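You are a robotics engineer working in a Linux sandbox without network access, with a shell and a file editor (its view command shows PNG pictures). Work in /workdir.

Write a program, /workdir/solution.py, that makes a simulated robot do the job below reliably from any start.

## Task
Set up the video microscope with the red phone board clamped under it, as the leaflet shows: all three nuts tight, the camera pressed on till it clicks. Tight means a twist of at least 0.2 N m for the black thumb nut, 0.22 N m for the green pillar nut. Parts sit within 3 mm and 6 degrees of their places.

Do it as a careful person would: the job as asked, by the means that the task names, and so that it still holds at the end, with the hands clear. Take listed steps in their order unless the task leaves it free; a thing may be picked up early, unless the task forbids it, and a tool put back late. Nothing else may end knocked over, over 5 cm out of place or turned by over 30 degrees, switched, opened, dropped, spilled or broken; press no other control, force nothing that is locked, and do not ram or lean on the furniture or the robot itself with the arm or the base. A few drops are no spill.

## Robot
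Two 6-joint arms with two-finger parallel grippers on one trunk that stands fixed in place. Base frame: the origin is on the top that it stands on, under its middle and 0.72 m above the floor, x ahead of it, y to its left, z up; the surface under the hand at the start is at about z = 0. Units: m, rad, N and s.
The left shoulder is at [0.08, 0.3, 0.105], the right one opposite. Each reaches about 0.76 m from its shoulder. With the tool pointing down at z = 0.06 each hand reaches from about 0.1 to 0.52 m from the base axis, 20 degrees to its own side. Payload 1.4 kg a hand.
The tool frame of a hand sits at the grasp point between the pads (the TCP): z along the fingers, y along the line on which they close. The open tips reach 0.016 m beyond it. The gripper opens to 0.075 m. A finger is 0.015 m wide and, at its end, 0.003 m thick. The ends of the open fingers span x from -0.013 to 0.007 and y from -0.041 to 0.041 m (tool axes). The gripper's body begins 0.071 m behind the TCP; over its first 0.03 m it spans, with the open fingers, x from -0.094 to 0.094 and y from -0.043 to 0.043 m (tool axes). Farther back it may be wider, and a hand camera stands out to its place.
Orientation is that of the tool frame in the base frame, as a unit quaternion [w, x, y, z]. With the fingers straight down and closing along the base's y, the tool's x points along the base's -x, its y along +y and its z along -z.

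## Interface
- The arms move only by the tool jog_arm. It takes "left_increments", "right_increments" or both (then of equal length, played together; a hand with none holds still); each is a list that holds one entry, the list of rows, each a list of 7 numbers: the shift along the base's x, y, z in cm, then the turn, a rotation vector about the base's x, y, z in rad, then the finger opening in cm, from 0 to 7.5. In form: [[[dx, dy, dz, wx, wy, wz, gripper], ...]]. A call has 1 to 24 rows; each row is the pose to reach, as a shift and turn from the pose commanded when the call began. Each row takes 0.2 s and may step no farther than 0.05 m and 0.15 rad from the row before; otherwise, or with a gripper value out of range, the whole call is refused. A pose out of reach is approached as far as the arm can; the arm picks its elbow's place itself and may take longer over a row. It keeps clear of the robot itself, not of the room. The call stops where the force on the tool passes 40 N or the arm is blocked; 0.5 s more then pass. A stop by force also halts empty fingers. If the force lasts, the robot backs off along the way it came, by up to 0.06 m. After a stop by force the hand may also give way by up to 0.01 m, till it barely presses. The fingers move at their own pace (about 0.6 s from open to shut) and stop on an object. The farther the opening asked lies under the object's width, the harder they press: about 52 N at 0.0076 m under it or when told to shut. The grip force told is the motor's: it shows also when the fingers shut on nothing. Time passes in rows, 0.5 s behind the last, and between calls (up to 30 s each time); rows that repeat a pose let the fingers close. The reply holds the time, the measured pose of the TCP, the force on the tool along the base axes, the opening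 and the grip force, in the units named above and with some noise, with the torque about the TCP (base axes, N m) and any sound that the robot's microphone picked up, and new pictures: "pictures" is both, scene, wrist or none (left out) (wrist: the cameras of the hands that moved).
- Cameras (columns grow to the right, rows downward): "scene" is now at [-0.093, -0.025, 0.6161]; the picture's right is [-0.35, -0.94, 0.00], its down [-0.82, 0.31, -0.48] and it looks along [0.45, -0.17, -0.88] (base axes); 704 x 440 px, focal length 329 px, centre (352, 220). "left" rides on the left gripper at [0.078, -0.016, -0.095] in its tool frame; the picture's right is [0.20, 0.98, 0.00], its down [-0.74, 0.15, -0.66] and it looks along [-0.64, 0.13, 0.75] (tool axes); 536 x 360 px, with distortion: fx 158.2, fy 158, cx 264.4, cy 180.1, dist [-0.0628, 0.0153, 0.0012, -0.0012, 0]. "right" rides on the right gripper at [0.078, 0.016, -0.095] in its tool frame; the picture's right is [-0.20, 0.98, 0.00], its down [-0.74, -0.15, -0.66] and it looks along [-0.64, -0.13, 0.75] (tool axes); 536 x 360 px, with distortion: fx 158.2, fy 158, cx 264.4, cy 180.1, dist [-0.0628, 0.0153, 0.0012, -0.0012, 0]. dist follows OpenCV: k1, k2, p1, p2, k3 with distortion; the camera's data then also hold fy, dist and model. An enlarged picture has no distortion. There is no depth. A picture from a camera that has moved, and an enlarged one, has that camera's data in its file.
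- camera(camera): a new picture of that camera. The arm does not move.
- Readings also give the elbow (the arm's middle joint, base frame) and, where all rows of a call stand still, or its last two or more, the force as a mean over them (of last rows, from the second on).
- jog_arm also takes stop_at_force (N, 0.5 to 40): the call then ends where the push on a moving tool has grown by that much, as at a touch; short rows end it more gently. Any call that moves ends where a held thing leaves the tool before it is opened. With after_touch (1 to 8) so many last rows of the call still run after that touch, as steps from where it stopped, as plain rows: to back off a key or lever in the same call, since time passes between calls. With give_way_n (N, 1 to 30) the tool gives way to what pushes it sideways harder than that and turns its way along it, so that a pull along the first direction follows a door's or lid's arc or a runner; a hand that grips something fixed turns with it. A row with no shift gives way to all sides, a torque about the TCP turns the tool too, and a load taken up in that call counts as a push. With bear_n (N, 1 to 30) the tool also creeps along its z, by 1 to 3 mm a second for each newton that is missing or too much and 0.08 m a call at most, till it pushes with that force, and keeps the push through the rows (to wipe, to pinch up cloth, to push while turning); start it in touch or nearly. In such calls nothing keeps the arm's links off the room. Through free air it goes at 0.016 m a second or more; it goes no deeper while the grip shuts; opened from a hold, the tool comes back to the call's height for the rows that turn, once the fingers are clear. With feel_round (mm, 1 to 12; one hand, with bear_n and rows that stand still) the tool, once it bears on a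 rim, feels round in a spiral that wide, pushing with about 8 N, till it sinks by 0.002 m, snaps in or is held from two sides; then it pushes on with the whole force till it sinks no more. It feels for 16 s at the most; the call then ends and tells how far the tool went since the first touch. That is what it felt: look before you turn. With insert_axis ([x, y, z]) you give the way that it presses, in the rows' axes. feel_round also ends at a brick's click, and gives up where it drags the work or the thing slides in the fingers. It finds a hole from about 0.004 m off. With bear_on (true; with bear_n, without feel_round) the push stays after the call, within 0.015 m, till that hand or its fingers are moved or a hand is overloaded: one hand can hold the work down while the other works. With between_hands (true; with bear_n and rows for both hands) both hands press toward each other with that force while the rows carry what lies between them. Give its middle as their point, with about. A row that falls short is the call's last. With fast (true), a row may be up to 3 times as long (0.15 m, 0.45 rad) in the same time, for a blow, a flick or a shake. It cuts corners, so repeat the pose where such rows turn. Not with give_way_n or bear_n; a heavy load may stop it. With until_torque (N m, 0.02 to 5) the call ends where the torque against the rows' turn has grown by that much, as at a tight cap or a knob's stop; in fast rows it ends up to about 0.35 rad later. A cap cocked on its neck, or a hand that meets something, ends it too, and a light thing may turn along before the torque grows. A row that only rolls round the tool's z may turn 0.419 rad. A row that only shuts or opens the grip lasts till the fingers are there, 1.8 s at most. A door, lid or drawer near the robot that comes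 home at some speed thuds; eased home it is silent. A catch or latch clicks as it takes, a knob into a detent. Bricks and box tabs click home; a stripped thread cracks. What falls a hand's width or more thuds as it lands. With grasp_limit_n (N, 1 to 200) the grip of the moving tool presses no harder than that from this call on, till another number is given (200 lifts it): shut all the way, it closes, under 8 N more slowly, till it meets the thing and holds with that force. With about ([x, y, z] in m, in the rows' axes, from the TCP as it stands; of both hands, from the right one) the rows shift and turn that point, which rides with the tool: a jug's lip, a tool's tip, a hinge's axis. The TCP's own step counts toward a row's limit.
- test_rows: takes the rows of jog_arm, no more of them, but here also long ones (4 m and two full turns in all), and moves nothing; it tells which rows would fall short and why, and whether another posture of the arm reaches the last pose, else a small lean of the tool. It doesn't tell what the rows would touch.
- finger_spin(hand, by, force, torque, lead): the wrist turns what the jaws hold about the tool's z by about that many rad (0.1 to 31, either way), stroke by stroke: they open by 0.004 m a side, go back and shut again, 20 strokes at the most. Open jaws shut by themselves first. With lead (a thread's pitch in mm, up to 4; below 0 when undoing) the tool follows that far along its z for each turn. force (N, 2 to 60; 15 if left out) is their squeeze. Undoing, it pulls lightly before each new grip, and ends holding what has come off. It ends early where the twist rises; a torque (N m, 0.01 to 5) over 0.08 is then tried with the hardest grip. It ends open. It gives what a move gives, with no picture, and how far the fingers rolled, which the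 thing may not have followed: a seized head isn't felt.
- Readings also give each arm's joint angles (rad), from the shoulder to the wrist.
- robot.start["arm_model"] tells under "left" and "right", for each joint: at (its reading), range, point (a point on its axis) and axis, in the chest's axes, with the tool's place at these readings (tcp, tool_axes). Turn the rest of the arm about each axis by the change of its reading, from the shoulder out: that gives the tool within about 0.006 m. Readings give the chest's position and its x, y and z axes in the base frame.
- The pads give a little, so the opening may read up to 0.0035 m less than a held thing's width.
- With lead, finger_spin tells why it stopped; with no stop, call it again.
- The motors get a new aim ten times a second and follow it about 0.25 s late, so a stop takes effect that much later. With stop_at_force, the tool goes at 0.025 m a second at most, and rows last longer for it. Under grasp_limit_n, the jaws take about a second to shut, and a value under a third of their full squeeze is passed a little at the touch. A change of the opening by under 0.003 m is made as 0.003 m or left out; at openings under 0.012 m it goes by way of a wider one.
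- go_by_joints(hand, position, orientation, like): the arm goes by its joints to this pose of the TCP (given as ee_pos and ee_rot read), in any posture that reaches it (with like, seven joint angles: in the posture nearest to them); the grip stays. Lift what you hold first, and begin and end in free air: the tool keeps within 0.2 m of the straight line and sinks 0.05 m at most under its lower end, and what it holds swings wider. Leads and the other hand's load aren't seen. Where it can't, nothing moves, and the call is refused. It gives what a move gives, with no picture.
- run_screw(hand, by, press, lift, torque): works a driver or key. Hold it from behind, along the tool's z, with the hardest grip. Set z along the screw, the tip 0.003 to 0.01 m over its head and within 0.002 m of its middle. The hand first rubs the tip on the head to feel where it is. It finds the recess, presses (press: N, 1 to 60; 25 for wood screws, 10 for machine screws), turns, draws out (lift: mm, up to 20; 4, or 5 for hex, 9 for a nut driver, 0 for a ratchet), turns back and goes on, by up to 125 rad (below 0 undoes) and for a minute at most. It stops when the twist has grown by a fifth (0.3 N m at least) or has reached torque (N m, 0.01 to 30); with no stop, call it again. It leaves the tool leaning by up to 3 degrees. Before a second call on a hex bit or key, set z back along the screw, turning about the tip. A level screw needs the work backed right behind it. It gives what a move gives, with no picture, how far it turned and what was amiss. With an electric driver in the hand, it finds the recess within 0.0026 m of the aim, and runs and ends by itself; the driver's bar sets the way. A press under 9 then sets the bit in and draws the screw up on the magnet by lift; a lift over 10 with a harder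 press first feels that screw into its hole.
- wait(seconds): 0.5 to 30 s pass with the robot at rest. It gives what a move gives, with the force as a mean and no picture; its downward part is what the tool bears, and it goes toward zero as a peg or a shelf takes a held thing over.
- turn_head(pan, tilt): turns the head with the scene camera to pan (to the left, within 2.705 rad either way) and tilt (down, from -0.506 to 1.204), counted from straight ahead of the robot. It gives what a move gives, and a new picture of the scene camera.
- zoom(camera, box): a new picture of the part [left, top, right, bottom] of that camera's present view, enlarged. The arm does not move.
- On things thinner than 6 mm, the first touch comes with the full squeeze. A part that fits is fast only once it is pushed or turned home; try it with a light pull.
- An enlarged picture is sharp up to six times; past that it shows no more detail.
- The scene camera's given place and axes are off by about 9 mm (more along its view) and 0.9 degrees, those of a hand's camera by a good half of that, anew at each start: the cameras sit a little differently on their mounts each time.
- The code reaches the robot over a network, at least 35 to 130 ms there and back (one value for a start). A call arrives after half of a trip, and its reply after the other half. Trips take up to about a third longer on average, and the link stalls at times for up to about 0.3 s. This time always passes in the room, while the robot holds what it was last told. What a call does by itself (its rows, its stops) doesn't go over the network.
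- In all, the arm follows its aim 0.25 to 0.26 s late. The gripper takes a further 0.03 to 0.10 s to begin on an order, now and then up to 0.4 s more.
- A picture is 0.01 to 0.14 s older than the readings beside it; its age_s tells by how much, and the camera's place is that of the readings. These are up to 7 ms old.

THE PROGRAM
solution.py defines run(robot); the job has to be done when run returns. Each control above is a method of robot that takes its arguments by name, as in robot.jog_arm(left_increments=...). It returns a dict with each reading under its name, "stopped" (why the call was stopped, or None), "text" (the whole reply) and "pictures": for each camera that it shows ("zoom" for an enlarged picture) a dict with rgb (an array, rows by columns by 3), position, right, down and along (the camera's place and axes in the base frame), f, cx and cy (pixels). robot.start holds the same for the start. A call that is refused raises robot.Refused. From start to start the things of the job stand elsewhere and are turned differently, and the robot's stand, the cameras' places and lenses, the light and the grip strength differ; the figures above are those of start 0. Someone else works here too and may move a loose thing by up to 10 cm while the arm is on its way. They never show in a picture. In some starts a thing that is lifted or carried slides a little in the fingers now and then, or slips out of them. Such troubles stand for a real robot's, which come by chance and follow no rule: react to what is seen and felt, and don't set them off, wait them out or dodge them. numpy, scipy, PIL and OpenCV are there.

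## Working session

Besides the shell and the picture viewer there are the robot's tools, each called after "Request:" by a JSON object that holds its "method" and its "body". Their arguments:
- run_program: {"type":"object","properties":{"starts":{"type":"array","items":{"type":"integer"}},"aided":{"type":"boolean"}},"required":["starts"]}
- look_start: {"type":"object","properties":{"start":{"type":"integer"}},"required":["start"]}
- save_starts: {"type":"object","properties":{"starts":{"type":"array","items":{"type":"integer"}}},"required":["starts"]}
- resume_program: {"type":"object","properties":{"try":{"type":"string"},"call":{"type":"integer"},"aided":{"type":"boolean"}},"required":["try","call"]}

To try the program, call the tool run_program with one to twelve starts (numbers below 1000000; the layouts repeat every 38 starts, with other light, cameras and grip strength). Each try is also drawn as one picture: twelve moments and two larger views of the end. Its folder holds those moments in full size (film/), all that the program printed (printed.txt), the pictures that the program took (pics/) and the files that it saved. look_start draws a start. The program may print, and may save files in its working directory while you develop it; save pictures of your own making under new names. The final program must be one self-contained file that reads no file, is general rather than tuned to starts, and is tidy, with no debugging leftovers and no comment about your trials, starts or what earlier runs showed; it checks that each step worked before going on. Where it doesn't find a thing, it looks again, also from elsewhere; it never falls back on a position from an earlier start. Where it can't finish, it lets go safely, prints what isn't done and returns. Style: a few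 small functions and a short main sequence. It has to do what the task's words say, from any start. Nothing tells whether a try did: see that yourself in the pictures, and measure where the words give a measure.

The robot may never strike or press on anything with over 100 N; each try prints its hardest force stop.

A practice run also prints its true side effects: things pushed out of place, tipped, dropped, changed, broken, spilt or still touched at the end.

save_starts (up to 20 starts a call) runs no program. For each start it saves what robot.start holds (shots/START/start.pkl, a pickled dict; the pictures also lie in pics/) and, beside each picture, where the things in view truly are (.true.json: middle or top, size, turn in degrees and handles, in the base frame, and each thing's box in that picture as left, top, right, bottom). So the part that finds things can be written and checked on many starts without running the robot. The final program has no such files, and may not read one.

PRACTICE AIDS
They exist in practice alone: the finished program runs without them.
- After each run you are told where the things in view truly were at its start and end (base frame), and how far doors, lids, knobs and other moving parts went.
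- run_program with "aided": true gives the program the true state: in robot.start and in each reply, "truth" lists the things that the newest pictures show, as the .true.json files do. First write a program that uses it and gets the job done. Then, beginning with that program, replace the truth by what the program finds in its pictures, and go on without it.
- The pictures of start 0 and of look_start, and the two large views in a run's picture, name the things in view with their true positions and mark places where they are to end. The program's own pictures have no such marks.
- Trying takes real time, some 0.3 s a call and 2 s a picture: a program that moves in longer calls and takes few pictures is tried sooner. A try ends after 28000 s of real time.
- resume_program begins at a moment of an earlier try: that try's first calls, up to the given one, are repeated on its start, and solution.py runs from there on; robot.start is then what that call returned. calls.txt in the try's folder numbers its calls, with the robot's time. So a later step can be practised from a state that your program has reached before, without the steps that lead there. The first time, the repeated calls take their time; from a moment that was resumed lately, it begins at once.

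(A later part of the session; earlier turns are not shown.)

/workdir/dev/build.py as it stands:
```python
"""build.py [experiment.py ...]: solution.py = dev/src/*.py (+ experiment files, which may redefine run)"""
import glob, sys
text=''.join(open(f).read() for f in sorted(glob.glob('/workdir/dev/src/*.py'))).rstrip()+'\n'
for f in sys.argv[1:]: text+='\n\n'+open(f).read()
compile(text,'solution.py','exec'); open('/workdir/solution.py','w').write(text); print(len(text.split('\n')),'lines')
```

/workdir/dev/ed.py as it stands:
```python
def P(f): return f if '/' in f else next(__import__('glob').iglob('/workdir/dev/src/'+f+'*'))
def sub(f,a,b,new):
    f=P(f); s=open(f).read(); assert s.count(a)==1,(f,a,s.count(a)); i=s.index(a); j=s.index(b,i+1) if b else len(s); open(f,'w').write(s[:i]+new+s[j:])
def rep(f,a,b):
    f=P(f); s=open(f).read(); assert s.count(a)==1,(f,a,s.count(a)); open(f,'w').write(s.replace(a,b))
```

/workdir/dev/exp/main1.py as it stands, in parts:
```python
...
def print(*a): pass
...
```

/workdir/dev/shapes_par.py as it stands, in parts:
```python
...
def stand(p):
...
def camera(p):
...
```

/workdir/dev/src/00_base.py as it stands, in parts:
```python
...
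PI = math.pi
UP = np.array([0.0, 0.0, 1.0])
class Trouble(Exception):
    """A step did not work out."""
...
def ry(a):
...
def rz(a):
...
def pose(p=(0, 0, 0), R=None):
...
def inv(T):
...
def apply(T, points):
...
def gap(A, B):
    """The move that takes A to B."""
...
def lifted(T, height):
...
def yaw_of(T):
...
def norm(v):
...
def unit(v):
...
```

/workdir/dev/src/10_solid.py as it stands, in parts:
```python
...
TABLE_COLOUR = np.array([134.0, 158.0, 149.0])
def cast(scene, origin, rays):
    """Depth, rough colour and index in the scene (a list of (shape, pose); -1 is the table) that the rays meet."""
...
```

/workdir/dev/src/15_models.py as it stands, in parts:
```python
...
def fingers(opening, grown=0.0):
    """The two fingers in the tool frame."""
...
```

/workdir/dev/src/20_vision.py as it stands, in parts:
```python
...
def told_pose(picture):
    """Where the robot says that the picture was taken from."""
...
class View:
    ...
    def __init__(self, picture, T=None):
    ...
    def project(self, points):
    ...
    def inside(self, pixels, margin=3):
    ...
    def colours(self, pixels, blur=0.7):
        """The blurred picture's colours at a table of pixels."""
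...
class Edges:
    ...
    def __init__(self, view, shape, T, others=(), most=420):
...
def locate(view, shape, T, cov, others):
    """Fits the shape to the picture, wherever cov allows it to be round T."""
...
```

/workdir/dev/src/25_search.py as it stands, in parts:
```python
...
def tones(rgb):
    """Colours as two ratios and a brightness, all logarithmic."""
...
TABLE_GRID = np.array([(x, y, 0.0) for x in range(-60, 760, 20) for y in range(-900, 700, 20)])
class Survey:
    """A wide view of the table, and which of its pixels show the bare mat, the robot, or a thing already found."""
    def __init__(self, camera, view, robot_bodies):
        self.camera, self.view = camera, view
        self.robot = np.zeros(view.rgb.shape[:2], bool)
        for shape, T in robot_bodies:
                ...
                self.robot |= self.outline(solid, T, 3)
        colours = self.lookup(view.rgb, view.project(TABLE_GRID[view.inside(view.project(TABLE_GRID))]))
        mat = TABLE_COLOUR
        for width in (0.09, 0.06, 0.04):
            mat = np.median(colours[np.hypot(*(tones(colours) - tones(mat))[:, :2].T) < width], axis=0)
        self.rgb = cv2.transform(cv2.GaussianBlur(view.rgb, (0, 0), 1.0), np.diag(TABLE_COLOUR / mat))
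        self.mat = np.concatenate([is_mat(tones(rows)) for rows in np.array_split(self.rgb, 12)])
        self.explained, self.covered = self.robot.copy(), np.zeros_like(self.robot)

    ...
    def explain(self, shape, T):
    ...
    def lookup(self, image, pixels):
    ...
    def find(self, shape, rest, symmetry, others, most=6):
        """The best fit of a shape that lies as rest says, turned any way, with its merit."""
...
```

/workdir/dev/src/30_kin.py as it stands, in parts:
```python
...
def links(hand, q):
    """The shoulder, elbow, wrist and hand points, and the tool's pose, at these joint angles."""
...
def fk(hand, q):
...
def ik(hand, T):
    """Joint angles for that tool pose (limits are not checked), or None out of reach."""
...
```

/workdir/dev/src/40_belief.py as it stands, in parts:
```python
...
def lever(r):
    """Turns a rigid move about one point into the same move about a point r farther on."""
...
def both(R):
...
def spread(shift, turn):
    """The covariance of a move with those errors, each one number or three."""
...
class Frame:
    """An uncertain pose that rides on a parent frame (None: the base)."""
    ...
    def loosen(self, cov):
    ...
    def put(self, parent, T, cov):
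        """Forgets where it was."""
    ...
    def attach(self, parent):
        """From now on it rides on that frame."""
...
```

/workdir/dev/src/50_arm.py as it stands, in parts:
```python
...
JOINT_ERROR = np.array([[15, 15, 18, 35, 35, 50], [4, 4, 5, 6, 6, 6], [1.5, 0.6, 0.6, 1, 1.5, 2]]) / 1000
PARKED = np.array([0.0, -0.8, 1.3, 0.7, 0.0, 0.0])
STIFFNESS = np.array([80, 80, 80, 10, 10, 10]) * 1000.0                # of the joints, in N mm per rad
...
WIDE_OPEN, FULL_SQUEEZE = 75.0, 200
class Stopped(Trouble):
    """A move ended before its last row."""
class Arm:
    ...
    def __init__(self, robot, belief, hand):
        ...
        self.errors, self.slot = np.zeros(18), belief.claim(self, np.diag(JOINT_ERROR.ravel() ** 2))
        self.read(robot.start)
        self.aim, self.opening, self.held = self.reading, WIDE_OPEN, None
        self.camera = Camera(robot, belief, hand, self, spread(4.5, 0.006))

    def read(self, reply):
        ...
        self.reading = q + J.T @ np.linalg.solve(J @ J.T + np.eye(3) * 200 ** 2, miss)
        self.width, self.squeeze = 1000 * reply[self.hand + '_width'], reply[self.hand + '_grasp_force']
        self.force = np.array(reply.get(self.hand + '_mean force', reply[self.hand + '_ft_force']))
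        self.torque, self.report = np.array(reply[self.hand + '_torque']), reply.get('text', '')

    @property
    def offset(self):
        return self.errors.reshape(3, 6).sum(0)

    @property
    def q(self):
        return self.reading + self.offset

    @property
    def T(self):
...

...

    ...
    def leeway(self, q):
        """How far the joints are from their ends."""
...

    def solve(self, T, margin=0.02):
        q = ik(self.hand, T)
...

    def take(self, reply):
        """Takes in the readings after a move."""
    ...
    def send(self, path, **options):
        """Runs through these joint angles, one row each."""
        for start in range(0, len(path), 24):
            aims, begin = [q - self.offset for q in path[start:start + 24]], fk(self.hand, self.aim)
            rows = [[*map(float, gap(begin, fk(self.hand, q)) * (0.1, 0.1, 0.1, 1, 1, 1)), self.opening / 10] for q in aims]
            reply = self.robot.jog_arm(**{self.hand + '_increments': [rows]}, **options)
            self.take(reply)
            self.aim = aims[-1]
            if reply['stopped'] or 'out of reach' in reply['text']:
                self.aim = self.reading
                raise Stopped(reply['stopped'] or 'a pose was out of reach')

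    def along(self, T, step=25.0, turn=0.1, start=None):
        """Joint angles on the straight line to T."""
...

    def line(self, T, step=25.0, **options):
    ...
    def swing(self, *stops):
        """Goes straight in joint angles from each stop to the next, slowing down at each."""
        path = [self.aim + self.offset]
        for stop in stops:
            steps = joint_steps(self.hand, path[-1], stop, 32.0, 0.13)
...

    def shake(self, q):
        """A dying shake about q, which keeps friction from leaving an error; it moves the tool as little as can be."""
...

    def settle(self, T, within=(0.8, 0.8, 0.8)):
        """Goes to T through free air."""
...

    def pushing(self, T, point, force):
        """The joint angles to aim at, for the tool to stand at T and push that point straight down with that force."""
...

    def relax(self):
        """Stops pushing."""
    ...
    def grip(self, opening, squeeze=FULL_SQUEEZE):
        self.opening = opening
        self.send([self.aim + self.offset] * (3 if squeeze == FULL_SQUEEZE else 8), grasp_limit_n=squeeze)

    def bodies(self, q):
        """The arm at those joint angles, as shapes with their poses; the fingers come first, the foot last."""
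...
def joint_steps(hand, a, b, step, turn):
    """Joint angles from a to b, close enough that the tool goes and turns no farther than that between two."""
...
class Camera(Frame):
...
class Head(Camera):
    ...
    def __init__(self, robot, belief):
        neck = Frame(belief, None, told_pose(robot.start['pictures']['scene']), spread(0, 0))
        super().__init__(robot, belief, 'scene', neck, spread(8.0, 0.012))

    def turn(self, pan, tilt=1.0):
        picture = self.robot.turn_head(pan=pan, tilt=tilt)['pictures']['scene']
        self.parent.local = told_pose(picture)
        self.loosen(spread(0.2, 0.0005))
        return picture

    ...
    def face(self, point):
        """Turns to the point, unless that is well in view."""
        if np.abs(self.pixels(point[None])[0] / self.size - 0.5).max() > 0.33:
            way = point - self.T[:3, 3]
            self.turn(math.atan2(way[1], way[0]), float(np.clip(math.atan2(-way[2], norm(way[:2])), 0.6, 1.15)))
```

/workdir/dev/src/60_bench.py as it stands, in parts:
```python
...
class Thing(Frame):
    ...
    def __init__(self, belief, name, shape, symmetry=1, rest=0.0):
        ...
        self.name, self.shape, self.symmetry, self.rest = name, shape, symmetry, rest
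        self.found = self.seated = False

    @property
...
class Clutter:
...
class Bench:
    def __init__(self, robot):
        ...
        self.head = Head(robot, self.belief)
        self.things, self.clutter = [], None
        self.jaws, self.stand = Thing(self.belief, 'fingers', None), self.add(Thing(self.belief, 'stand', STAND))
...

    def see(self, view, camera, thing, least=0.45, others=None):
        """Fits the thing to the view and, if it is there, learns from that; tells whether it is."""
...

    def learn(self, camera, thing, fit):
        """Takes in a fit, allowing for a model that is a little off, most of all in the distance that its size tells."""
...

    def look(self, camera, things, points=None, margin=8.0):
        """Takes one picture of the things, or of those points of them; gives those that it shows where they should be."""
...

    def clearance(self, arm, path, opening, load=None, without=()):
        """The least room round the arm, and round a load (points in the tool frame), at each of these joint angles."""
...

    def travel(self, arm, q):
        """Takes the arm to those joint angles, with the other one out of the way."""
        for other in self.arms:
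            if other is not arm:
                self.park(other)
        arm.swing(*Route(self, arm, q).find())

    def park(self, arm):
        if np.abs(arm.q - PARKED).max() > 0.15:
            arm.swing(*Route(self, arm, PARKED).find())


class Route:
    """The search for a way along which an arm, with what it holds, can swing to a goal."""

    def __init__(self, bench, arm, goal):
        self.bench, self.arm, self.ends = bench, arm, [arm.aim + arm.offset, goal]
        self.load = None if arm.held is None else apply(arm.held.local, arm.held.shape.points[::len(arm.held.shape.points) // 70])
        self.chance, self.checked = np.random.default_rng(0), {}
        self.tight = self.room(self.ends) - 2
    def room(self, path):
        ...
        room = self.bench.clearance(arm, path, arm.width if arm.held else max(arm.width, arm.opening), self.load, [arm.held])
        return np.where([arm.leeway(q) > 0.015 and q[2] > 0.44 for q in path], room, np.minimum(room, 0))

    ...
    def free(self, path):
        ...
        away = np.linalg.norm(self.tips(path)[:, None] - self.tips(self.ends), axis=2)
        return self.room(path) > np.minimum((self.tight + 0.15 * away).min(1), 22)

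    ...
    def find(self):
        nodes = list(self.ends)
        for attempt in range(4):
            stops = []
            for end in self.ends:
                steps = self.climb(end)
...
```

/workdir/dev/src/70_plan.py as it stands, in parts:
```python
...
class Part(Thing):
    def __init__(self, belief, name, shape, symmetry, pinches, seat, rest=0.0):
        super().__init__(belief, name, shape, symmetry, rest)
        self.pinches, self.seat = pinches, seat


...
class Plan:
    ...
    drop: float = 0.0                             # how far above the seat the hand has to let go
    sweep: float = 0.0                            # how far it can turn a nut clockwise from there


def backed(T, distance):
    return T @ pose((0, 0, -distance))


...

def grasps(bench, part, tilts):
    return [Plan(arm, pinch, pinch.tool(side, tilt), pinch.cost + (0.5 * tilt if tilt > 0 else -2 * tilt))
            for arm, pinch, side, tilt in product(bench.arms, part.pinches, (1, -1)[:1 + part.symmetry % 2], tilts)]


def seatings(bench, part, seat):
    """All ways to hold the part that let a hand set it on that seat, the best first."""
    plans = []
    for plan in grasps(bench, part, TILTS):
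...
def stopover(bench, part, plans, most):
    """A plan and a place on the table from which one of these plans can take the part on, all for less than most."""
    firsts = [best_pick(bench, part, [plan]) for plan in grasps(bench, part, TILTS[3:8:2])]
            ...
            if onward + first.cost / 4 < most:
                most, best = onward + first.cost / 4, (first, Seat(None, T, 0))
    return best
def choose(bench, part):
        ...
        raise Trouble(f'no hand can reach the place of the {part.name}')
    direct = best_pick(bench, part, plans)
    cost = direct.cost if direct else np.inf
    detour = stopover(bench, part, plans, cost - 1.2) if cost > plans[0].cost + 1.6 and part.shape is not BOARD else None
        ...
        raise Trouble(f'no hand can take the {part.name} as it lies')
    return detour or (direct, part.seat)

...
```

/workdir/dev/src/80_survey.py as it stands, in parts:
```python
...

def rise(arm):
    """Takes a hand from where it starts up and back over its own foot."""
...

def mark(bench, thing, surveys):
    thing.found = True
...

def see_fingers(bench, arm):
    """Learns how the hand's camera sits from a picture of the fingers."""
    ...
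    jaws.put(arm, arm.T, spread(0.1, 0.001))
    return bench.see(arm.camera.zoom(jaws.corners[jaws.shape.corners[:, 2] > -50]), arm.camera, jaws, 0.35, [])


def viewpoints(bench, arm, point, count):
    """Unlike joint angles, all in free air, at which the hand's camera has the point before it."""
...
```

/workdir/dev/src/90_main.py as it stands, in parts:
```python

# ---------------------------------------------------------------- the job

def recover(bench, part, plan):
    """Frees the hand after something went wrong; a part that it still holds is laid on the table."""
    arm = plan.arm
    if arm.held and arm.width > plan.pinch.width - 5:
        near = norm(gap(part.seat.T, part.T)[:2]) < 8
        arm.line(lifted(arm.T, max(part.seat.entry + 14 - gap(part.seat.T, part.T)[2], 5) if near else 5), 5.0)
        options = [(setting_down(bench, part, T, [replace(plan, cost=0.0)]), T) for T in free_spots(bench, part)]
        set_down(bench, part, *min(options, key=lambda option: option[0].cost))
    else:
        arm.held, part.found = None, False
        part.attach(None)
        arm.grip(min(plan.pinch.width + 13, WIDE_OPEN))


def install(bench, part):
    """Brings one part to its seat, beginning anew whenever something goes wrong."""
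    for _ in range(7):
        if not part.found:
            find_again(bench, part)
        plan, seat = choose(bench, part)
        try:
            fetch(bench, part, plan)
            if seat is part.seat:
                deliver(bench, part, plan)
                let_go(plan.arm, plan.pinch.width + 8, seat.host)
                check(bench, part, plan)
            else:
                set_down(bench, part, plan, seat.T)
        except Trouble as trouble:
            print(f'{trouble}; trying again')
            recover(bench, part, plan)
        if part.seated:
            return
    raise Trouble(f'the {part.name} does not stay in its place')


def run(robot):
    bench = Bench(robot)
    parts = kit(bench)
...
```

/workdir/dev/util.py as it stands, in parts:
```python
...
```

```bash
cd /workdir
python3 - <<'EOF'
exec(open('/workdir/dev/lib.py').read())
for q in ([0,-0.8,1.3,0.7,0,0],[0,-0.7,1.55,0.6,0,0],[0,-0.75,1.55,0.7,0,0],[0,-0.7,1.45,0.8,0,0],[0,-0.65,1.35,0.9,0,0]):
    s,e,w,r,T=links('left',np.array(q)); print(q,'elbow',e.round(),'wrist',w.round(),'root',r.round(),'tcp',T[:3,3].round())
EOF
grep -h -A3 "out of reach" runs/03[1-5]_start*/dbg.txt | grep TEXT | grep reach | cut -c1-260 | sort | uniq -c | head; grep -h "heard\|left the tool" runs/03[1-4]_start0/dbg.txt | cut -c1-250 | head -5; cat dev/mock.py | head -40
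```

```text
[0, -0.8, 1.3, 0.7, 0, 0] elbow [-109.  300.  289.] wrist [-45. 300. 533.] root [ 24. 300. 560.] tcp [195. 300. 579.]
[0, -0.7, 1.55, 0.6, 0, 0] elbow [-90. 300. 307.] wrist [ 54. 300. 514.] root [128. 300. 523.] tcp [298. 300. 499.]
[0, -0.75, 1.55, 0.7, 0, 0] elbow [-100.  300.  298.] wrist [ 34. 300. 512.] root [108. 300. 517.] tcp [277. 300. 485.]
[0, -0.7, 1.45, 0.8, 0, 0] elbow [-90. 300. 307.] wrist [ 33. 300. 527.] root [107. 300. 529.] tcp [274. 300. 488.]
[0, -0.65, 1.35, 0.9, 0, 0] elbow [-80. 300. 315.] wrist [ 32. 300. 541.] root [106. 300. 539.] tcp [271. 300. 490.]
      1 [28 28s] TEXT jog_arm ["left hand out of reach, approached as far as the arm can: row 3 (row 3: the arm can't take that pose from this posture; short by 0.021 m and 0.07 rad)"]
[758 1352s] TEXT jog_arm stopped in row 6 (right hand): the held thing left the tool; the commanded pose is now the measured one | ['heard: thud']
[758 1352s] TROUBLE <run_path>.Stopped: stopped in row 6 (right hand): the held thing left the tool; the commanded pose is now the measured one in ['install', 'set_down', 'travel', 'swing', 'send']
[321 501s] TEXT jog_arm ["right joints allow a turn about the tool's z of: [2.094, -2.269]", 'heard: snap']
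# offline bench from a saved start (no pictures used); stand from dev/stands.json
exec(open('/workdir/dev/truth.py').read())
NAMES={'teal cradle':'cradle','red phone board':'board','gold clamp':'clamp','thumb nut':'nut','long spacer':'long','ring lamp':'lamp','orange spacer':'short','focus arm':'focus','monitor bracket':'bracket','washer':'washer','green nut':'green','zoom lens':'lens','blue camera':'camera','monitor':'monitor','stand':'stand','monitor holder':'holder'}
def short(p): return NAMES[p.name.replace('left ','').replace('right ','')]
class NoClutter:
    def distance(s,p): return np.full(len(p),100.)
class Rob: pass
def mock(n,standT):
    r=Rob(); r.start=pickle.load(open(f'/workdir/shots/{n}/start.pkl','rb')); b=Bench(r); b.clutter=NoClutter(); stand,parts=kit(b)
    for a in b.arms: a.reading=a.aim=PARKED.copy()
    T={}
    for f in glob.glob(f'/workdir/shots/{n}/pics/*.true.json'):
        for t in json.load(open(f))['things']:
            if t['name'] in TRUTH: T[t['name'],tuple(t['centre'])]=truth_pose(t)
    T=list(T.values()); stand.local=standT; stand.found=True
    for p in parts:
        for k,(nm,U) in enumerate(T):
            if nm==short(p): p.local=U; p.found=True; T.pop(k); break
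    return b,stand,parts
```

```bash
cd /workdir && cp -r dev/src /tmp/src_ctx5 && cat > /tmp/ed1.py <<'EOF'
exec(open('/workdir/dev/ed.py').read())
# ---- arm
rep('50',"PARKED = np.array([0.0, -0.8, 1.3, 0.7, 0.0, 0.0])","PARKED = np.array([0.0, -0.7, 1.55, 0.6, 0.0, 0.0])")
rep('50',"""        self.read(robot.start)
        self.aim, self.opening, self.held = self.reading, WIDE_OPEN, None
""","""        self.held, self.held_width, self.clicked = None, 0.0, False
        self.read(robot.start)
        self.aim, self.opening = self.reading, WIDE_OPEN
""")
rep('50',"""        self.width, self.squeeze = 1000 * reply[self.hand + '_width'], reply[self.hand + '_grasp_force']
        self.force = np.array(reply.get(self.hand + '_mean force', reply[self.hand + '_ft_force']))
        self.torque, self.report = np.array(reply[self.hand + '_torque']), reply.get('text', '')
""","""        self.width = 1000 * reply[self.hand + '_width']
        self.clicked |= any(line.startswith('heard') and ('snap' in line or 'click' in line) for line in reply.get('text', '').split('\\n'))
""")
sub('50',"            if reply['stopped'] or 'out of reach'","    def along(","""            stop = reply['stopped'] or 'out of reach' in reply['text'] and 'a pose was out of reach'
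            if stop:
                self.aim = self.reading
                self.take(self.robot.wait(seconds=1.0))
            if self.held and not self.opening and self.width < self.held_width - 5:
                lost, self.held = self.held, None
                lost.attach(None)
                lost.found = False
                raise Trouble(f'the {lost.name} slipped out of the fingers')
            if stop:
                raise Stopped(stop)

""")
rep('50',"""    def solve(self, T, margin=0.02):""","""    def nimble(self, q):
        \"\"\"Whether the arm is well away from its ends, from full stretch, and from having its hand over its own foot.\"\"\"
        return self.leeway(q) > 0.015 and q[2] > 0.44 and (links(self.hand, q)[3] - links(self.hand, q)[0]) @ rz(q[0])[:, 0] > 25

    def solve(self, T, margin=0.02):""")
# ---- bench
sub('60',"    def see(self","    def learn(",'''    def see(self, view, camera, thing, slack=None, least=0.45, others=None):
        """Fits the thing to the view and learns from that; tells whether it is there. slack is how far it may have slipped."""
        view.T = camera.T
        if others is None:
            others = self.scene(thing) + (self.robot_bodies() if camera is self.head else camera.parent.bodies(camera.parent.q)[:2])
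        doubt = thing.doubt(camera) + MODEL_ERROR
        fit = locate(view, thing.shape, thing.T, doubt, others)
        if slack is not None and fit.score < 0.85:
            axes = both(np.eye(3) if thing.parent is None else thing.parent.T[:3, :3])
            far = locate(view, thing.shape, thing.T, doubt + axes @ slack @ axes.T, others)
            if far.score > max(fit.score + 0.15, 0.6) and far.count > max(0.5 * fit.count, 20):
                thing.loosen(slack)
                fit = far
        return fit.count >= 12 and fit.score >= least and self.learn(camera, thing, fit)

''')
sub('60',"    def look(self","    def clearance(",'''    def look(self, camera, things, slack=None, points=None):
        """Takes one picture of the things and gives those that it shows. The last of them may have slipped by slack."""
        points = np.concatenate([thing.corners for thing in things]) if points is None else points
        if camera is self.head:
            camera.face(points.mean(0))
        view = camera.zoom(points, 8.0 if slack is None else 16.0)
        return [thing for thing in things if self.see(view, camera, thing, slack if thing is things[-1] else None)]

''')
sub('60',"    def travel(self","class Route",'''    def travel(self, arm, q):
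        """Takes the arm to those joint angles, with the other one out of the way."""
        self.park(self.arms[arm is self.arms[0]])
        self.swing(arm, q)

    def park(self, arm):
        if np.abs(arm.q - PARKED).max() > 0.15:
            self.swing(arm, PARKED)

    def swing(self, arm, q):
        for _ in range(3):
            try:
                return arm.swing(*Route(self, arm, q).find())
            except Stopped as stop:
                print(f'The {arm.hand} arm was held up: {stop}')
        raise Trouble(f'the {arm.hand} arm does not get through')


''')
rep('60',"self.things, self.clutter = [], None","self.things, self.surveys, self.clutter, self.chance = [], [], None, np.random.default_rng(0)")
rep('60',"self.chance, self.checked = np.random.default_rng(0), {}","self.chance, self.checked, self.ample = bench.chance, {}, 22")
rep('60',"np.where([arm.leeway(q) > 0.015 and q[2] > 0.44 for q in path], room, np.minimum(room, 0))","np.where([arm.nimble(q) for q in path], room, np.minimum(room, 0))")
rep('60',"np.minimum((self.tight + 0.15 * away).min(1), 22)","np.minimum((self.tight + self.ample / 150 * away).min(1), self.ample)")
rep('60',"""        for attempt in range(4):
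            stops = []
""","""        for attempt, self.ample in enumerate((22, 22, 22, 15, 15, 10, 10)):
            stops, self.checked = [], {link: free for link, free in self.checked.items() if free or attempt not in (3, 5)}
""")
rep('60',"        self.found = self.seated = False\n","        self.found = self.mapped = self.seated = False\n")
# ---- search
sub('25',"        colours = self.lookup(","        self.rgb = ",'''        colours = self.lookup(view.rgb, view.project(TABLE_GRID[view.inside(view.project(TABLE_GRID))]))
        mat = TABLE_COLOUR
        for width in (0.09, 0.06, 0.04):
            alike = colours[np.hypot(*(tones(colours) - tones(mat))[:, :2].T) < width]
            mat = np.median(alike, axis=0) if len(alike) else mat
''')
sub('80',"def mark(","def see_fingers",'''def mark(thing, surveys):
    for survey in surveys:
        survey.camera.recall(survey.view)
        survey.explain(thing.shape, thing.T)


def sight(bench, thing, survey):
    """The best fit of the thing in a wide view, as it would lie on the table, with its merit."""
    survey.camera.recall(survey.view)
    return *survey.find(thing.shape, pose((0, 0, thing.rest)), thing.symmetry, bench.scene(thing) + survey.bodies), survey


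def adopt(bench, thing, fit, survey):
    """Takes the thing to be where the fit says; if it is new, it and its holder are entered in the first surveys."""
    survey.camera.recall(survey.view)
    thing.put(None, pose((*fit.T[:2, 3], thing.rest), rz(yaw_of(fit.T))), ON_TABLE)
    thing.found = bench.learn(survey.camera, thing, fit)
    if not thing.mapped:
        for other in bench.surveys:
            other.camera.recall(other.view)
            if other is not survey and survey in bench.surveys:
                bench.see(other.view, other.camera, thing, least=0.6)
        thing.mapped = True
        mark(thing, bench.surveys)
        if thing.rest:
            holder = bench.add(Thing(bench.belief, 'holder', HOLDER if thing.shape is MONITOR else BLOCK, 2))
            holder.put(thing, lifted(thing.T, -thing.rest), spread(0.5, 0.005))
            holder.attach(None)
            holder.found = True
            mark(holder, bench.surveys)


def survey_table(bench):
    """Looks for the stand and all parts, the coloured and the large ones first, and maps what else stands about."""
    bench.surveys = [Survey(bench.head, bench.head.mosaic(pan, TABLE_GRID), bench.robot_bodies()) for pan in (0.5, -0.6)]
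    for thing in sorted(bench.things, key=lambda t: (t is not bench.stand, np.ptp(t.shape.solids[0].colour) < 60, -t.shape.radius)):
        merit, *find = max((sight(bench, thing, survey) for survey in bench.surveys), key=lambda find: find[0])
        if merit > SURE:
            adopt(bench, thing, *find)
    bench.clutter = Clutter(bench.surveys)


''')
rep('80',"arm.camera, jaws, 0.35, [])","arm.camera, jaws, least=0.35, others=[])")
rep('80',"def rise(arm):","SURE, DOUBTFUL = 0.42, 0.2                        # merits of a sighting\n\n\ndef rise(arm):")
rep('25',"        self.camera, self.view = camera, view\n","        self.camera, self.view, self.bodies = camera, view, robot_bodies\n")
sub('80',"def viewpoints(",None,'''def outlooks(bench, arm, point):
    """Joint angles, all in free air, at which the hand's camera has the point before it; the nearest first."""
    choices = []
    for q in bench.chance.uniform((-1.7, -0.5, 0.6, -0.2, -0.6, -1.2), (1.7, 1.0, 2.2, 1.3, 0.6, 1.2), (6000, 6)):
        T = fk(arm.hand, q)
        x, y, z = apply(inv(T @ arm.camera.local), point)
        if 110 < T[2, 3] < 260 and T[2, 2] < -0.5 and abs(x) < 0.7 * z and abs(y) < 0.45 * z and arm.nimble(q):
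            choices.append((norm((x, y, z)), q))
    choices = [q for _, q in sorted(choices, key=lambda choice: choice[0])[:150]]
    return [q for q in choices if bench.clearance(arm, [q], WIDE_OPEN)[0] > 38][:40]


def calibrate(bench):
    """Learns where the hands and cameras truly are, from unlike views of the stand and of the fingers."""
    bench.look(bench.head, [bench.stand])
    for arm in bench.arms:
        see_fingers(bench, arm)
        choices, visited = outlooks(bench, arm, bench.stand.middle), []
        for _ in choices[:4]:
            visited.append(max(choices, key=lambda q: min((norm(q - other) for other in visited), default=0)))
            bench.travel(arm, visited[-1])
            bench.look(arm.camera, [bench.stand])
            see_fingers(bench, arm)


def in_sight(bench, arm, q, points):
    """Which of the points nothing hides from the hand's camera at those joint angles."""
    eye = (fk(arm.hand, q) @ arm.camera.local)[:3, 3]
    return cast(bench.scene() + arm.bodies(q)[:2], eye, unit(points - eye))[0] > np.linalg.norm(points - eye, axis=1)


def peer(bench, interest):
    """A hand's view of the patch of table that is of most interest; what it shows is of no more interest after."""
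    near = np.linalg.norm(TABLE_GRID[interest > 0, None] - TABLE_GRID[interest > 0], axis=2) < 70
    rows = np.flatnonzero(interest)[near[np.argmax(near @ interest[interest > 0])]]
    points, options = TABLE_GRID[rows] + 5 * UP, []
    for arm in bench.arms:
        for q in outlooks(bench, arm, points.mean(0)):
            shown = in_sight(bench, arm, q, points)
            options.append((shown @ interest[rows] / (300 + norm(fk(arm.hand, q)[:3, 3] - points.mean(0))), arm, q, shown))
    interest[rows] /= 2
    if options:
        _, arm, q, shown = max(options, key=lambda option: option[0])
        interest[rows[shown]] = 0
        arm.opening = WIDE_OPEN
        bench.travel(arm, q)
        yield Survey(arm.camera, arm.camera.zoom(points, 50), bench.robot_bodies())


def wide_views(bench, place, interest):
    """Ever more views of the table: round that place, then all over, then into the places that stay of interest."""
    head, way = bench.head, place - bench.head.T[:3, 3]
    near = TABLE_GRID[np.linalg.norm((TABLE_GRID - place)[:, :2], axis=1) < 150]
    for arm in bench.arms:
        if len(near) and arm.T[2, 3] < 300:
            yield Survey(arm.camera, arm.camera.zoom(near), bench.robot_bodies())
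        bench.park(arm)
    for pan, points in ((math.atan2(way[1], way[0]), near), (0.7, TABLE_GRID), (-0.8, TABLE_GRID)):
        yield Survey(head, head.mosaic(pan, points), bench.robot_bodies())
    for _ in range(10):
        if interest.any():
            yield from peer(bench, interest)


def find_again(bench, thing):
    """Searches for a thing that was hidden, moved or dropped. What is hidden or doubtful gets a closer look."""
    place = thing.middle if thing.mapped else np.mean([other.middle for other in bench.things if other.found], 0)
    nearness = 1 / (1 + (np.linalg.norm((TABLE_GRID - place)[:, :2], axis=1) / (120 if thing.mapped else 400)) ** 2)
    vacant = np.min([shape.distance(apply(inv(T), TABLE_GRID + 3 * UP)) for shape, T in bench.scene() + bench.robot_bodies()], 0) > 8
    interest = nearness * vacant * (bench.clutter.distance(TABLE_GRID + 100 * UP) > 15) * (TABLE_GRID[:, 0] > 0)
    doubtful = np.zeros(len(TABLE_GRID), bool)
    for survey in wide_views(bench, place, interest):
        for other in bench.things:
            if other.found:
                mark(other, [survey])
        merit, fit, _ = sight(bench, thing, survey)
        if merit > SURE:
            adopt(bench, thing, fit, survey)
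            bench.clutter = Clutter(bench.surveys)
            return
        if survey.camera is bench.head:
            pixels = survey.view.project(TABLE_GRID)
            interest *= doubtful | ~survey.view.inside(pixels) | survey.lookup(survey.covered | survey.robot, pixels)
            if merit > DOUBTFUL:
                there = np.linalg.norm((TABLE_GRID - apply(fit.T, thing.shape.middle))[:, :2], axis=1) < 35
                doubtful, interest[there] = doubtful | there, 8 * merit * nearness[there]
    raise Trouble(f'the {thing.name} is not to be found')
''')
EOF
python3 /tmp/ed1.py; tail -c 300 dev/src/80_survey.py; head -c 200 dev/src/85_skills.py
```

```text
t, pixels)
            if merit > DOUBTFUL:
                there = np.linalg.norm((TABLE_GRID - apply(fit.T, thing.shape.middle))[:, :2], axis=1) < 35
                doubtful, interest[there] = doubtful | there, 8 * merit * nearness[there]
    raise Trouble(f'the {thing.name} is not to be found')


# ---------------------------------------------------------------- picking and placing

THREAD = 6.5                                      # how high over its seat a nut meets the thread
TAPS = 24   
```

```bash
cd /workdir && cat > /tmp/ed1.py <<'EOF'
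exec(open('/workdir/dev/ed.py').read())
# ---- arm: sag
rep('50',"self.aim, self.opening = self.reading, WIDE_OPEN","self.aim, self.sag, self.opening = self.reading, np.zeros(6), WIDE_OPEN")
rep('50','''    @property
    def aimed(self):
        """Where the tool would come to rest if nothing held it back."""
        return fk(self.hand, self.aim + self.offset)
''','''    @property
    def target(self):
        """Where the joints would come to rest if nothing held them back."""
        return self.aim + self.offset - self.sag

    @property
    def aimed(self):
        return fk(self.hand, self.target)
''')
rep('50',"aims, begin = [q - self.offset for q in path[start:start + 24]]","aims, begin = [q - self.offset + self.sag for q in path[start:start + 24]]")
rep('50',"""            reply = self.robot.jog_arm(**{self.hand + '_increments': [rows]}, **options)
""","""            try:
                reply = self.robot.jog_arm(**{self.hand + '_increments': [rows]}, **options)
            except self.robot.Refused as refusal:
                raise Trouble(f'a move was refused: {refusal}') from refusal
""")
rep('50',"        path = [self.aim + self.offset]\n","        path = [self.target]\n")
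sub('50',"    def settle(","    def pushing(",'''    def settle(self, T, within):
        """Goes to T through free air, and allows from then on for the sag that shows there."""
        for _ in range(3):
            path = self.along(T, 12.0)
            self.send(path + self.shake(path[-1]))
            miss = gap(self.T, T)
            if max(norm(miss[:3] / within), norm(miss[3:]) / (0.01 * np.max(within))) < 1:
                break
            self.sag = np.clip(self.sag + 0.8 * (path[-1] - self.q), -MOST_SAG, MOST_SAG)

''')
rep('50',"        self.opening = opening\n        self.send([self.aim + self.offset] *","        self.opening, self.sag = opening, np.zeros(6)\n        self.send([self.target] *")
rep('50',"SHAKE = ","MOST_SAG = np.array([4, 25, 20, 60, 40, 30]) / 1000\nSHAKE = ")
rep('50',"""        neck = Frame(belief, None, told_pose(robot.start['pictures']['scene']), spread(0, 0))
        super().__init__(robot, belief, 'scene', neck, spread(8.0, 0.012))""","""        self.told = told_pose(robot.start['pictures']['scene'])
        super().__init__(robot, belief, 'scene', Frame(belief, None, self.told, spread(0, 0)), spread(8.0, 0.012))""")
rep('50',"        self.parent.local = told_pose(picture)\n","        self.parent.local = self.told = told_pose(picture)\n")
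rep('50','''unless that is well in view."""\n''','''unless that is well in view."""\n        self.parent.local = self.told\n''')
rep('60',"[arm.aim + arm.offset, goal]","[arm.target, goal]")
# ---- plan
rep('70',"""        self.pinches, self.seat = pinches, seat
""","""        self.pinches, self.seat, self.loose = pinches, seat, bool(seat.twist or seat.click)
        self.plan, self.failed, self.origin = None, [], None

    @property
    def miss(self):
        \"\"\"Its offset from its seat.\"\"\"
        return self.T[:3, 3] - self.seat.T[:3, 3]

    @property
    def engaged(self):
        \"\"\"Whether it is well on its guide.\"\"\"
        return norm(self.miss[:2]) < 5 and -5 < self.miss[2] < self.seat.entry - 3
""")
rep('70',"""    sweep: float = 0.0                            # how far it can turn a nut clockwise from there
""","""    sweep: float = 0.0                            # how far it can turn a nut clockwise from there
    stopover: np.ndarray = None                   # where on the table the part is to go instead

    def like(self, other):
        return self.arm is other.arm and self.pinch is other.pinch and norm(gap(self.grasp, other.grasp)[3:]) < 0.2
""")
sub('70',"def grasps(","def seatings(",'''def grasps(bench, part, tilts):
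    """Ways to hold the part; upright ones are liked better, and those that went wrong before less."""
    plans = [Plan(arm, pinch, pinch.tool(side, tilt), pinch.cost + (0.5 * tilt if tilt > 0 else -2 * tilt))
             for arm, pinch, side, tilt in product(bench.arms, part.pinches, (1, -1)[:1 + part.symmetry % 2], tilts)]
    return [replace(plan, cost=plan.cost + 0.6 * sum(map(plan.like, part.failed))) for plan in plans]


''')
rep('70',"most, best = onward + first.cost / 4, (first, Seat(None, T, 0))","most, best = onward + first.cost / 4, replace(first, stopover=T)")
rep('70','"""A plan and a place on the table from which one of these plans can take the part on, all for less than most."""','"""A plan to move the part to where one of these plans can take it on, all for less than most; or None."""')
rep('70',"""    direct = best_pick(bench, part, plans)
""","""    if part.loose and part.engaged:
        return replace(plans[0], pick_turn=pose(R=rz(yaw_of(part.seat.T @ plans[0].seat_turn) - yaw_of(part.T))))
    direct = best_pick(bench, part, plans)
""")
rep('70',"return detour or (direct, part.seat)","return detour or direct")
open('/workdir/dev/src/85_skills.py','w').write('''

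# ---------------------------------------------------------------- picking and placing

THREAD = 6.5                                      # how high over its seat a nut meets the thread
TAPS = 24                                         # how often a part that catches is tried again
NUDGED = spread((12, 12, 0.3), (0.003, 0.003, 0.2))


def in_hand(part, slide):
    """The doubt about a held part that may have slid that far between the fingers."""
    carry = lever(part.local[:3, 3])
    return carry @ spread((slide, 0.2, slide), (0.006, 0.025 * slide, 0.006)) @ carry.T


def over(part, goal, height):
    """The tool's pose that holds the part that high over its goal."""
    return lifted(goal, height) @ inv(part.local)


def look_at_held(bench, part, camera, marks=(), points=None):
    return bench.look(camera, [*marks, part], in_hand(part, 8.0), points)


def take_hold(part, plan):
    """Shuts the fingers on the part, which centres it between them."""
    arm = plan.arm
    arm.grip(0, plan.pinch.squeeze)
    if abs(arm.width + 1.5 - plan.pinch.width) > 3.5:
        raise Trouble(f'the fingers did not shut on the {part.name}')
    x, _, z, _, pitch, _ = gap(pose(), inv(part.T @ plan.grasp) @ arm.T)
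    part.put(arm, arm.T @ inv(plan.grasp @ pose((x, 0, z), ry(pitch))), spread(0, 0))
    part.loosen(in_hand(part, 0.8))
    arm.held, arm.held_width, arm.clicked = part, arm.width, False


def fetch(bench, part, plan):
    """Goes to the part, makes sure of it from close by, and takes hold of it."""
    arm = plan.arm
    part.local = part.local @ plan.pick_turn
    part.origin = part.T
    arm.opening = min(plan.pinch.width + 13, WIDE_OPEN)
    bench.travel(arm, ik(arm.hand, backed(part.T @ plan.grasp, STANDOFF)))
    for distance in (14, 0):
        part.loosen(spread((1, 1, 0), (0, 0, 0.02)))
        part.found = bool(bench.look(arm.camera, [part], NUDGED))
        if not part.found or norm(gap(part.origin @ plan.grasp, part.T @ plan.grasp)[:3]) > 12:
            raise Trouble(f'the {part.name} is not where it was')
        arm.settle(backed(part.T @ plan.grasp, distance), np.array([1.5, 1.5, 0.8]) + distance)
    part.origin = part.T
    take_hold(part, plan)


def lift(bench, part):
    """Raises the held part clear of the table, or of its guide, and looks how it hangs."""
    arm, by_seat = part.parent, norm(part.miss[:2]) < 8
    rise = part.seat.entry + 14 - part.miss[2] if by_seat else STANDOFF + part.rest - part.T[2, 3]
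    arm.line(lifted(arm.aimed, max(rise, 0)), 8.0)
    part.loosen(in_hand(part, 0.8))
    for camera in (arm.camera, bench.head):
        look_at_held(bench, part, camera)


def watch(bench, part):
    """Looks at the held part and what it is to go on, from the hand and from the head."""
    spot, arm = part.seat.T[:3, 3] + UP * part.seat.entry, part.parent
    marks = [t for t in bench.things if t is bench.stand or t.seated and t.shape.distance(apply(inv(t.T), spot[None]))[0] < 45]
    bench.stand.loosen(spread((0.1, 0.1, 0), (0, 0, 0.001)))
    bench.look(arm.camera, [bench.stand])
    part.loosen(in_hand(part, 0.8))
    near = np.r_[part.corners, spot + np.array([(x, y, -min(spot[2] - 10, 45)) for x in (-20, 20) for y in (-20, 20)])]
    for camera in (arm.camera, bench.head):
        look_at_held(bench, part, camera, marks, near)


def allow_for_slide(bench, part, plan):
    """Makes sure that the hand has room at the seat with the part as it now hangs."""
    actual = replace(plan, grasp=inv(part.local))
    if norm(gap(plan.grasp, actual.grasp) * (1, 1, 1, 50, 50, 50)) > 6:
        cost, plan.drop = seat_cost(bench, part, part.seat, part.seat.T @ plan.seat_turn, actual)
        if cost == np.inf:
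            raise Trouble(f'the {part.name} has slid too far in the fingers')


def carry(bench, part, plan):
    """Brings the held part close over its seat."""
    arm, seat = plan.arm, part.seat
    allow_for_slide(bench, part, plan)
    stops = [ik(arm.hand, over(part, seat.T @ plan.seat_turn, seat.entry + rise)) for rise in (26, 20, 14, 8)]
    stops = [q for q in stops if q is not None and arm.nimble(q)]
    if not stops:
        raise Trouble(f'the {part.name} cannot be held over its place')
    bench.travel(arm, stops[0])
    watch(bench, part)
    allow_for_slide(bench, part, plan)
    arm.settle(over(part, seat.T @ plan.seat_turn, seat.entry + 6), 1.5)
    watch(bench, part)


def sink(part, goal, level, end):
    """Lets the part down from 4 mm over level, in short steps at first; gives its height when it has arrived or caught."""
    arm, aim = part.parent, level + 4
    trim = np.zeros(3)
    while True:
        miss = gap(goal, part.T)
        if miss[2] < end or miss[2] > aim + 3.3:
            return miss[2]
        if miss[2] > level > part.seat.entry - 3:
            trim[:2] -= 0.4 * miss[:2]
        aim = aim - 1.5 if miss[2] > level - 3 else miss[2] - 15
        arm.line(over(part, pose(trim) @ goal, max(aim, end - 6)), 2.5)


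def lower(bench, part, plan):
    """Lets the part down onto its seat. Where it catches, it is raised and tried again close by."""
    arm, seat, level = plan.arm, part.seat, part.seat.entry
    for tap in range(TAPS):
        tips = apply(inv(part.local), fingers(round(arm.width)).corners)[:, 2].min()
        end = THREAD if seat.twist else 3.0 if seat.click else max(plan.drop, -tips)
        end += np.clip(0.4 * (seat.entry - end), 0.8, 2.5)
        stray = 0.27 * math.sqrt(tap)
        goal = pose(stray * rz(2.4 * tap)[:, 0]) @ seat.T @ plan.seat_turn @ pose(R=rz(stray * math.sin(1.7 * tap) / 70))
        arm.settle(over(part, goal, level + 4), np.array([1.2, 1.2, 2.0]) if level > seat.entry - 3 else 9)
        if tap % 3 == 1:
            watch(bench, part)
        height = sink(part, goal, level, end)
        if height < end:
            return
        level = min(height + 0.5, seat.entry + 2)
    raise Trouble(f'the {part.name} does not go down')


def screw_down(part, plan):
    """Turns a nut clockwise, stroke by stroke, till two strokes running have ended against its twist."""
    arm, goal, tight = plan.arm, part.seat.T @ plan.seat_turn, 0
    shares = np.linspace(0, 1, int(plan.sweep / 0.13) + 2)
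    arc = [ik(arm.hand, lifted(goal, THREAD / 2 + 1 - 2 * share) @ pose(R=rz(-plan.sweep * share)) @ plan.grasp) for share in shares]
    for _ in range(int(2.5 * THREAD * 2 * PI / plan.sweep)):
        arm.opening = plan.pinch.width + 9
        reached = np.argmin([norm(q - arm.q) for q in arc])
        arm.send([arm.q, *joint_steps(arm.hand, arm.q, arc[reached], 10.0, 0.1)[1:-1], *arc[reached::-1]])
        arm.opening = 0
        try:
            arm.send(arc, until_torque=part.seat.twist + 0.1)
            tight = 0
        except Stopped as stop:
            tight = tight + 1 if 'torque' in str(stop) else 0
        part.put(arm, lifted(goal, THREAD / 2), spread(1.0, 0.01))
        if tight == 2:
            part.loose = False
            return
    raise Trouble(f'the {part.name} does not come tight')


def press_on(part, plan):
    """Pushes the part straight down, harder and harder, till it clicks."""
    arm, goal = plan.arm, part.seat.T @ plan.seat_turn
    for force in range(4, 39, 2):
        T = over(part, goal, part.miss[2])
        arm.send(joint_steps(arm.hand, arm.target, arm.pushing(T, part.middle, force), 8.0, 0.05)[1:])
        if arm.clicked:
            return
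    raise Trouble(f'the {part.name} does not click')


def let_go(part, host):
    """Opens the fingers and draws them back."""
    arm = part.parent
    arm.relax()
    arm.held = None
    part.attach(host)
    part.loose &= not (part.seat.click and arm.clicked)
    arm.grip(part.plan.pinch.width + 8)
    arm.line(backed(arm.aimed, STANDOFF), 8.0)


def set_down(bench, part, plan):
    """Carries the held part to its stopover and leaves it there."""
    arm, goal = plan.arm, plan.stopover @ plan.seat_turn
    if pick_cost(bench, part, goal, replace(plan, grasp=inv(part.local)), [part]) < np.inf:
        tool = over(part, goal, 0)
    else:
        tool = goal @ plan.grasp
        tool = lifted(tool, max(goal[2, 3] - apply(tool @ part.local, part.shape.corners)[:, 2].min(), 0))
    bench.travel(arm, ik(arm.hand, lifted(tool, STANDOFF)))
    hung = part.local
    look_at_held(bench, part, arm.camera)
    tool = lifted(tool, np.subtract(*[apply(tool @ local, part.shape.corners)[:, 2].min() for local in (hung, part.local)]))
    arm.line(lifted(tool, 6), 8.0)
    arm.line(lifted(tool, -5), 2.5)
    part.rest = goal[2, 3]
    let_go(part, None)
    part.put(None, pose((*part.T[:2, 3], part.rest), rz(yaw_of(part.T))), spread((2, 2, 0.1), (0.001, 0.001, 0.04)))


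def check(bench, part):
    """Looks whether the part sits on its seat, from elsewhere too if it does not show at once."""
    seat, plan = part.seat, part.plan
    part.put(seat.host, lifted(seat.T @ plan.seat_turn, plan.drop / 3), spread((0.6, 0.6, 1 + plan.drop / 3), 0.015))
    slack, part.found = spread((2, 2, 1 + seat.entry / 3), 0.05), True
    for q in (None, PARKED, *outlooks(bench, plan.arm, part.middle)[:9:4]):
        if q is not None:
            bench.travel(plan.arm, q)
        if [camera for camera in (plan.arm.camera, bench.head) if part in bench.look(camera, [seat.host, part], slack)]:
            miss = gap(seat.T @ plan.seat_turn, part.T)
            part.loose |= bool(seat.twist) and miss[2] > 2.5
            part.seated = norm(miss[:3]) < 2.5 and norm(miss[3:]) < 0.08 and not part.loose
            return
    part.found = False
''')
open('/workdir/dev/src/90_main.py','w').write('''

# ---------------------------------------------------------------- the job

def deliver(bench, part, plan):
    """Brings the held part to its seat, fastens it and lets go."""
    if not (part.loose and part.engaged):
        lift(bench, part)
        carry(bench, part, plan)
        lower(bench, part, plan)
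    if part.seat.twist:
        screw_down(part, plan)
    if part.seat.click:
        press_on(part, plan)
    let_go(part, part.seat.host)
    check(bench, part)


def advance(bench, part):
    """Takes the part to its seat or, if it lies badly for that, to a handier place."""
    if not part.found:
        find_again(bench, part)
    part.plan = plan = choose(bench, part)
    fetch(bench, part, plan)
    if plan.stopover is None:
        deliver(bench, part, plan)
    else:
        lift(bench, part)
        set_down(bench, part, plan)


def withdraw(bench, arm):
    """Raises an empty hand over the loose things, as far as there is room."""
    path, room = [], min(bench.clearance(arm, [arm.q], arm.width)[0], 10) - 1
    for rise in np.arange(10, 125 - arm.T[2, 3], 10):
        q = arm.solve(lifted(arm.aimed, rise))
        if q is None or bench.clearance(arm, [q], arm.width)[0] < room:
            break
        path.append(q)
    arm.send(path)


def recover(bench, part):
    """Frees the hand after something went wrong."""
    plan, arm = part.plan, part.plan.arm
    if arm.held and part.engaged:
        let_go(part, part.seat.host)
        check(bench, part)
    elif arm.held:
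        lift(bench, part)
        spots = [part.origin] if part.shape is BOARD else free_spots(bench, part)
        set_down(bench, part, min((replace(setting_down(bench, part, T, [plan]), stopover=T) for T in spots), key=lambda p: p.cost))
    else:
        arm.grip(min(plan.pinch.width + 13, WIDE_OPEN))
        if norm(part.miss[:2]) < 15:
            check(bench, part)
        elif not part.found:
            withdraw(bench, arm)


def install(bench, part):
    """Brings one part to its seat, beginning anew whenever something goes wrong."""
    troubled = False
    for _ in range(9):
        try:
            if troubled and part.plan:
                recover(bench, part)
            if not part.seated:
                advance(bench, part)
            troubled = False
        except Trouble as trouble:
            print(f'{trouble}; trying again')
            troubled = True
            part.failed += [part.plan] if part.plan else []
        if part.seated:
            return
    raise Trouble(f'the {part.name} could not be put in its place')


def finish(bench):
    """Lays down what is still held and takes both hands clear."""
    for arm in bench.arms:
        try:
            if arm.held:
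                recover(bench, arm.held)
            bench.park(arm)
        except Trouble as trouble:
            print(f'The {arm.hand} hand is not clear: {trouble}')


def run(robot):
    bench = Bench(robot)
    parts = kit(bench)
    try:
        for arm in bench.arms:
            rise(arm)
        survey_table(bench)
        if not bench.stand.found:
            find_again(bench, bench.stand)
        calibrate(bench)
        for part in parts:
            install(bench, part)
    except Trouble as trouble:
        print(f'Stopped: {trouble}. Not in place:', ', '.join(part.name for part in parts if not part.seated))
    finish(bench)
''')
EOF
python3 /tmp/ed1.py; python3 dev/build.py; grep -n "aim + self.offset\|aim + arm.offset" dev/src/*.py
```

```text
1912 lines
dev/src/50_arm.py:50:        return self.aim + self.offset - self.sag
```

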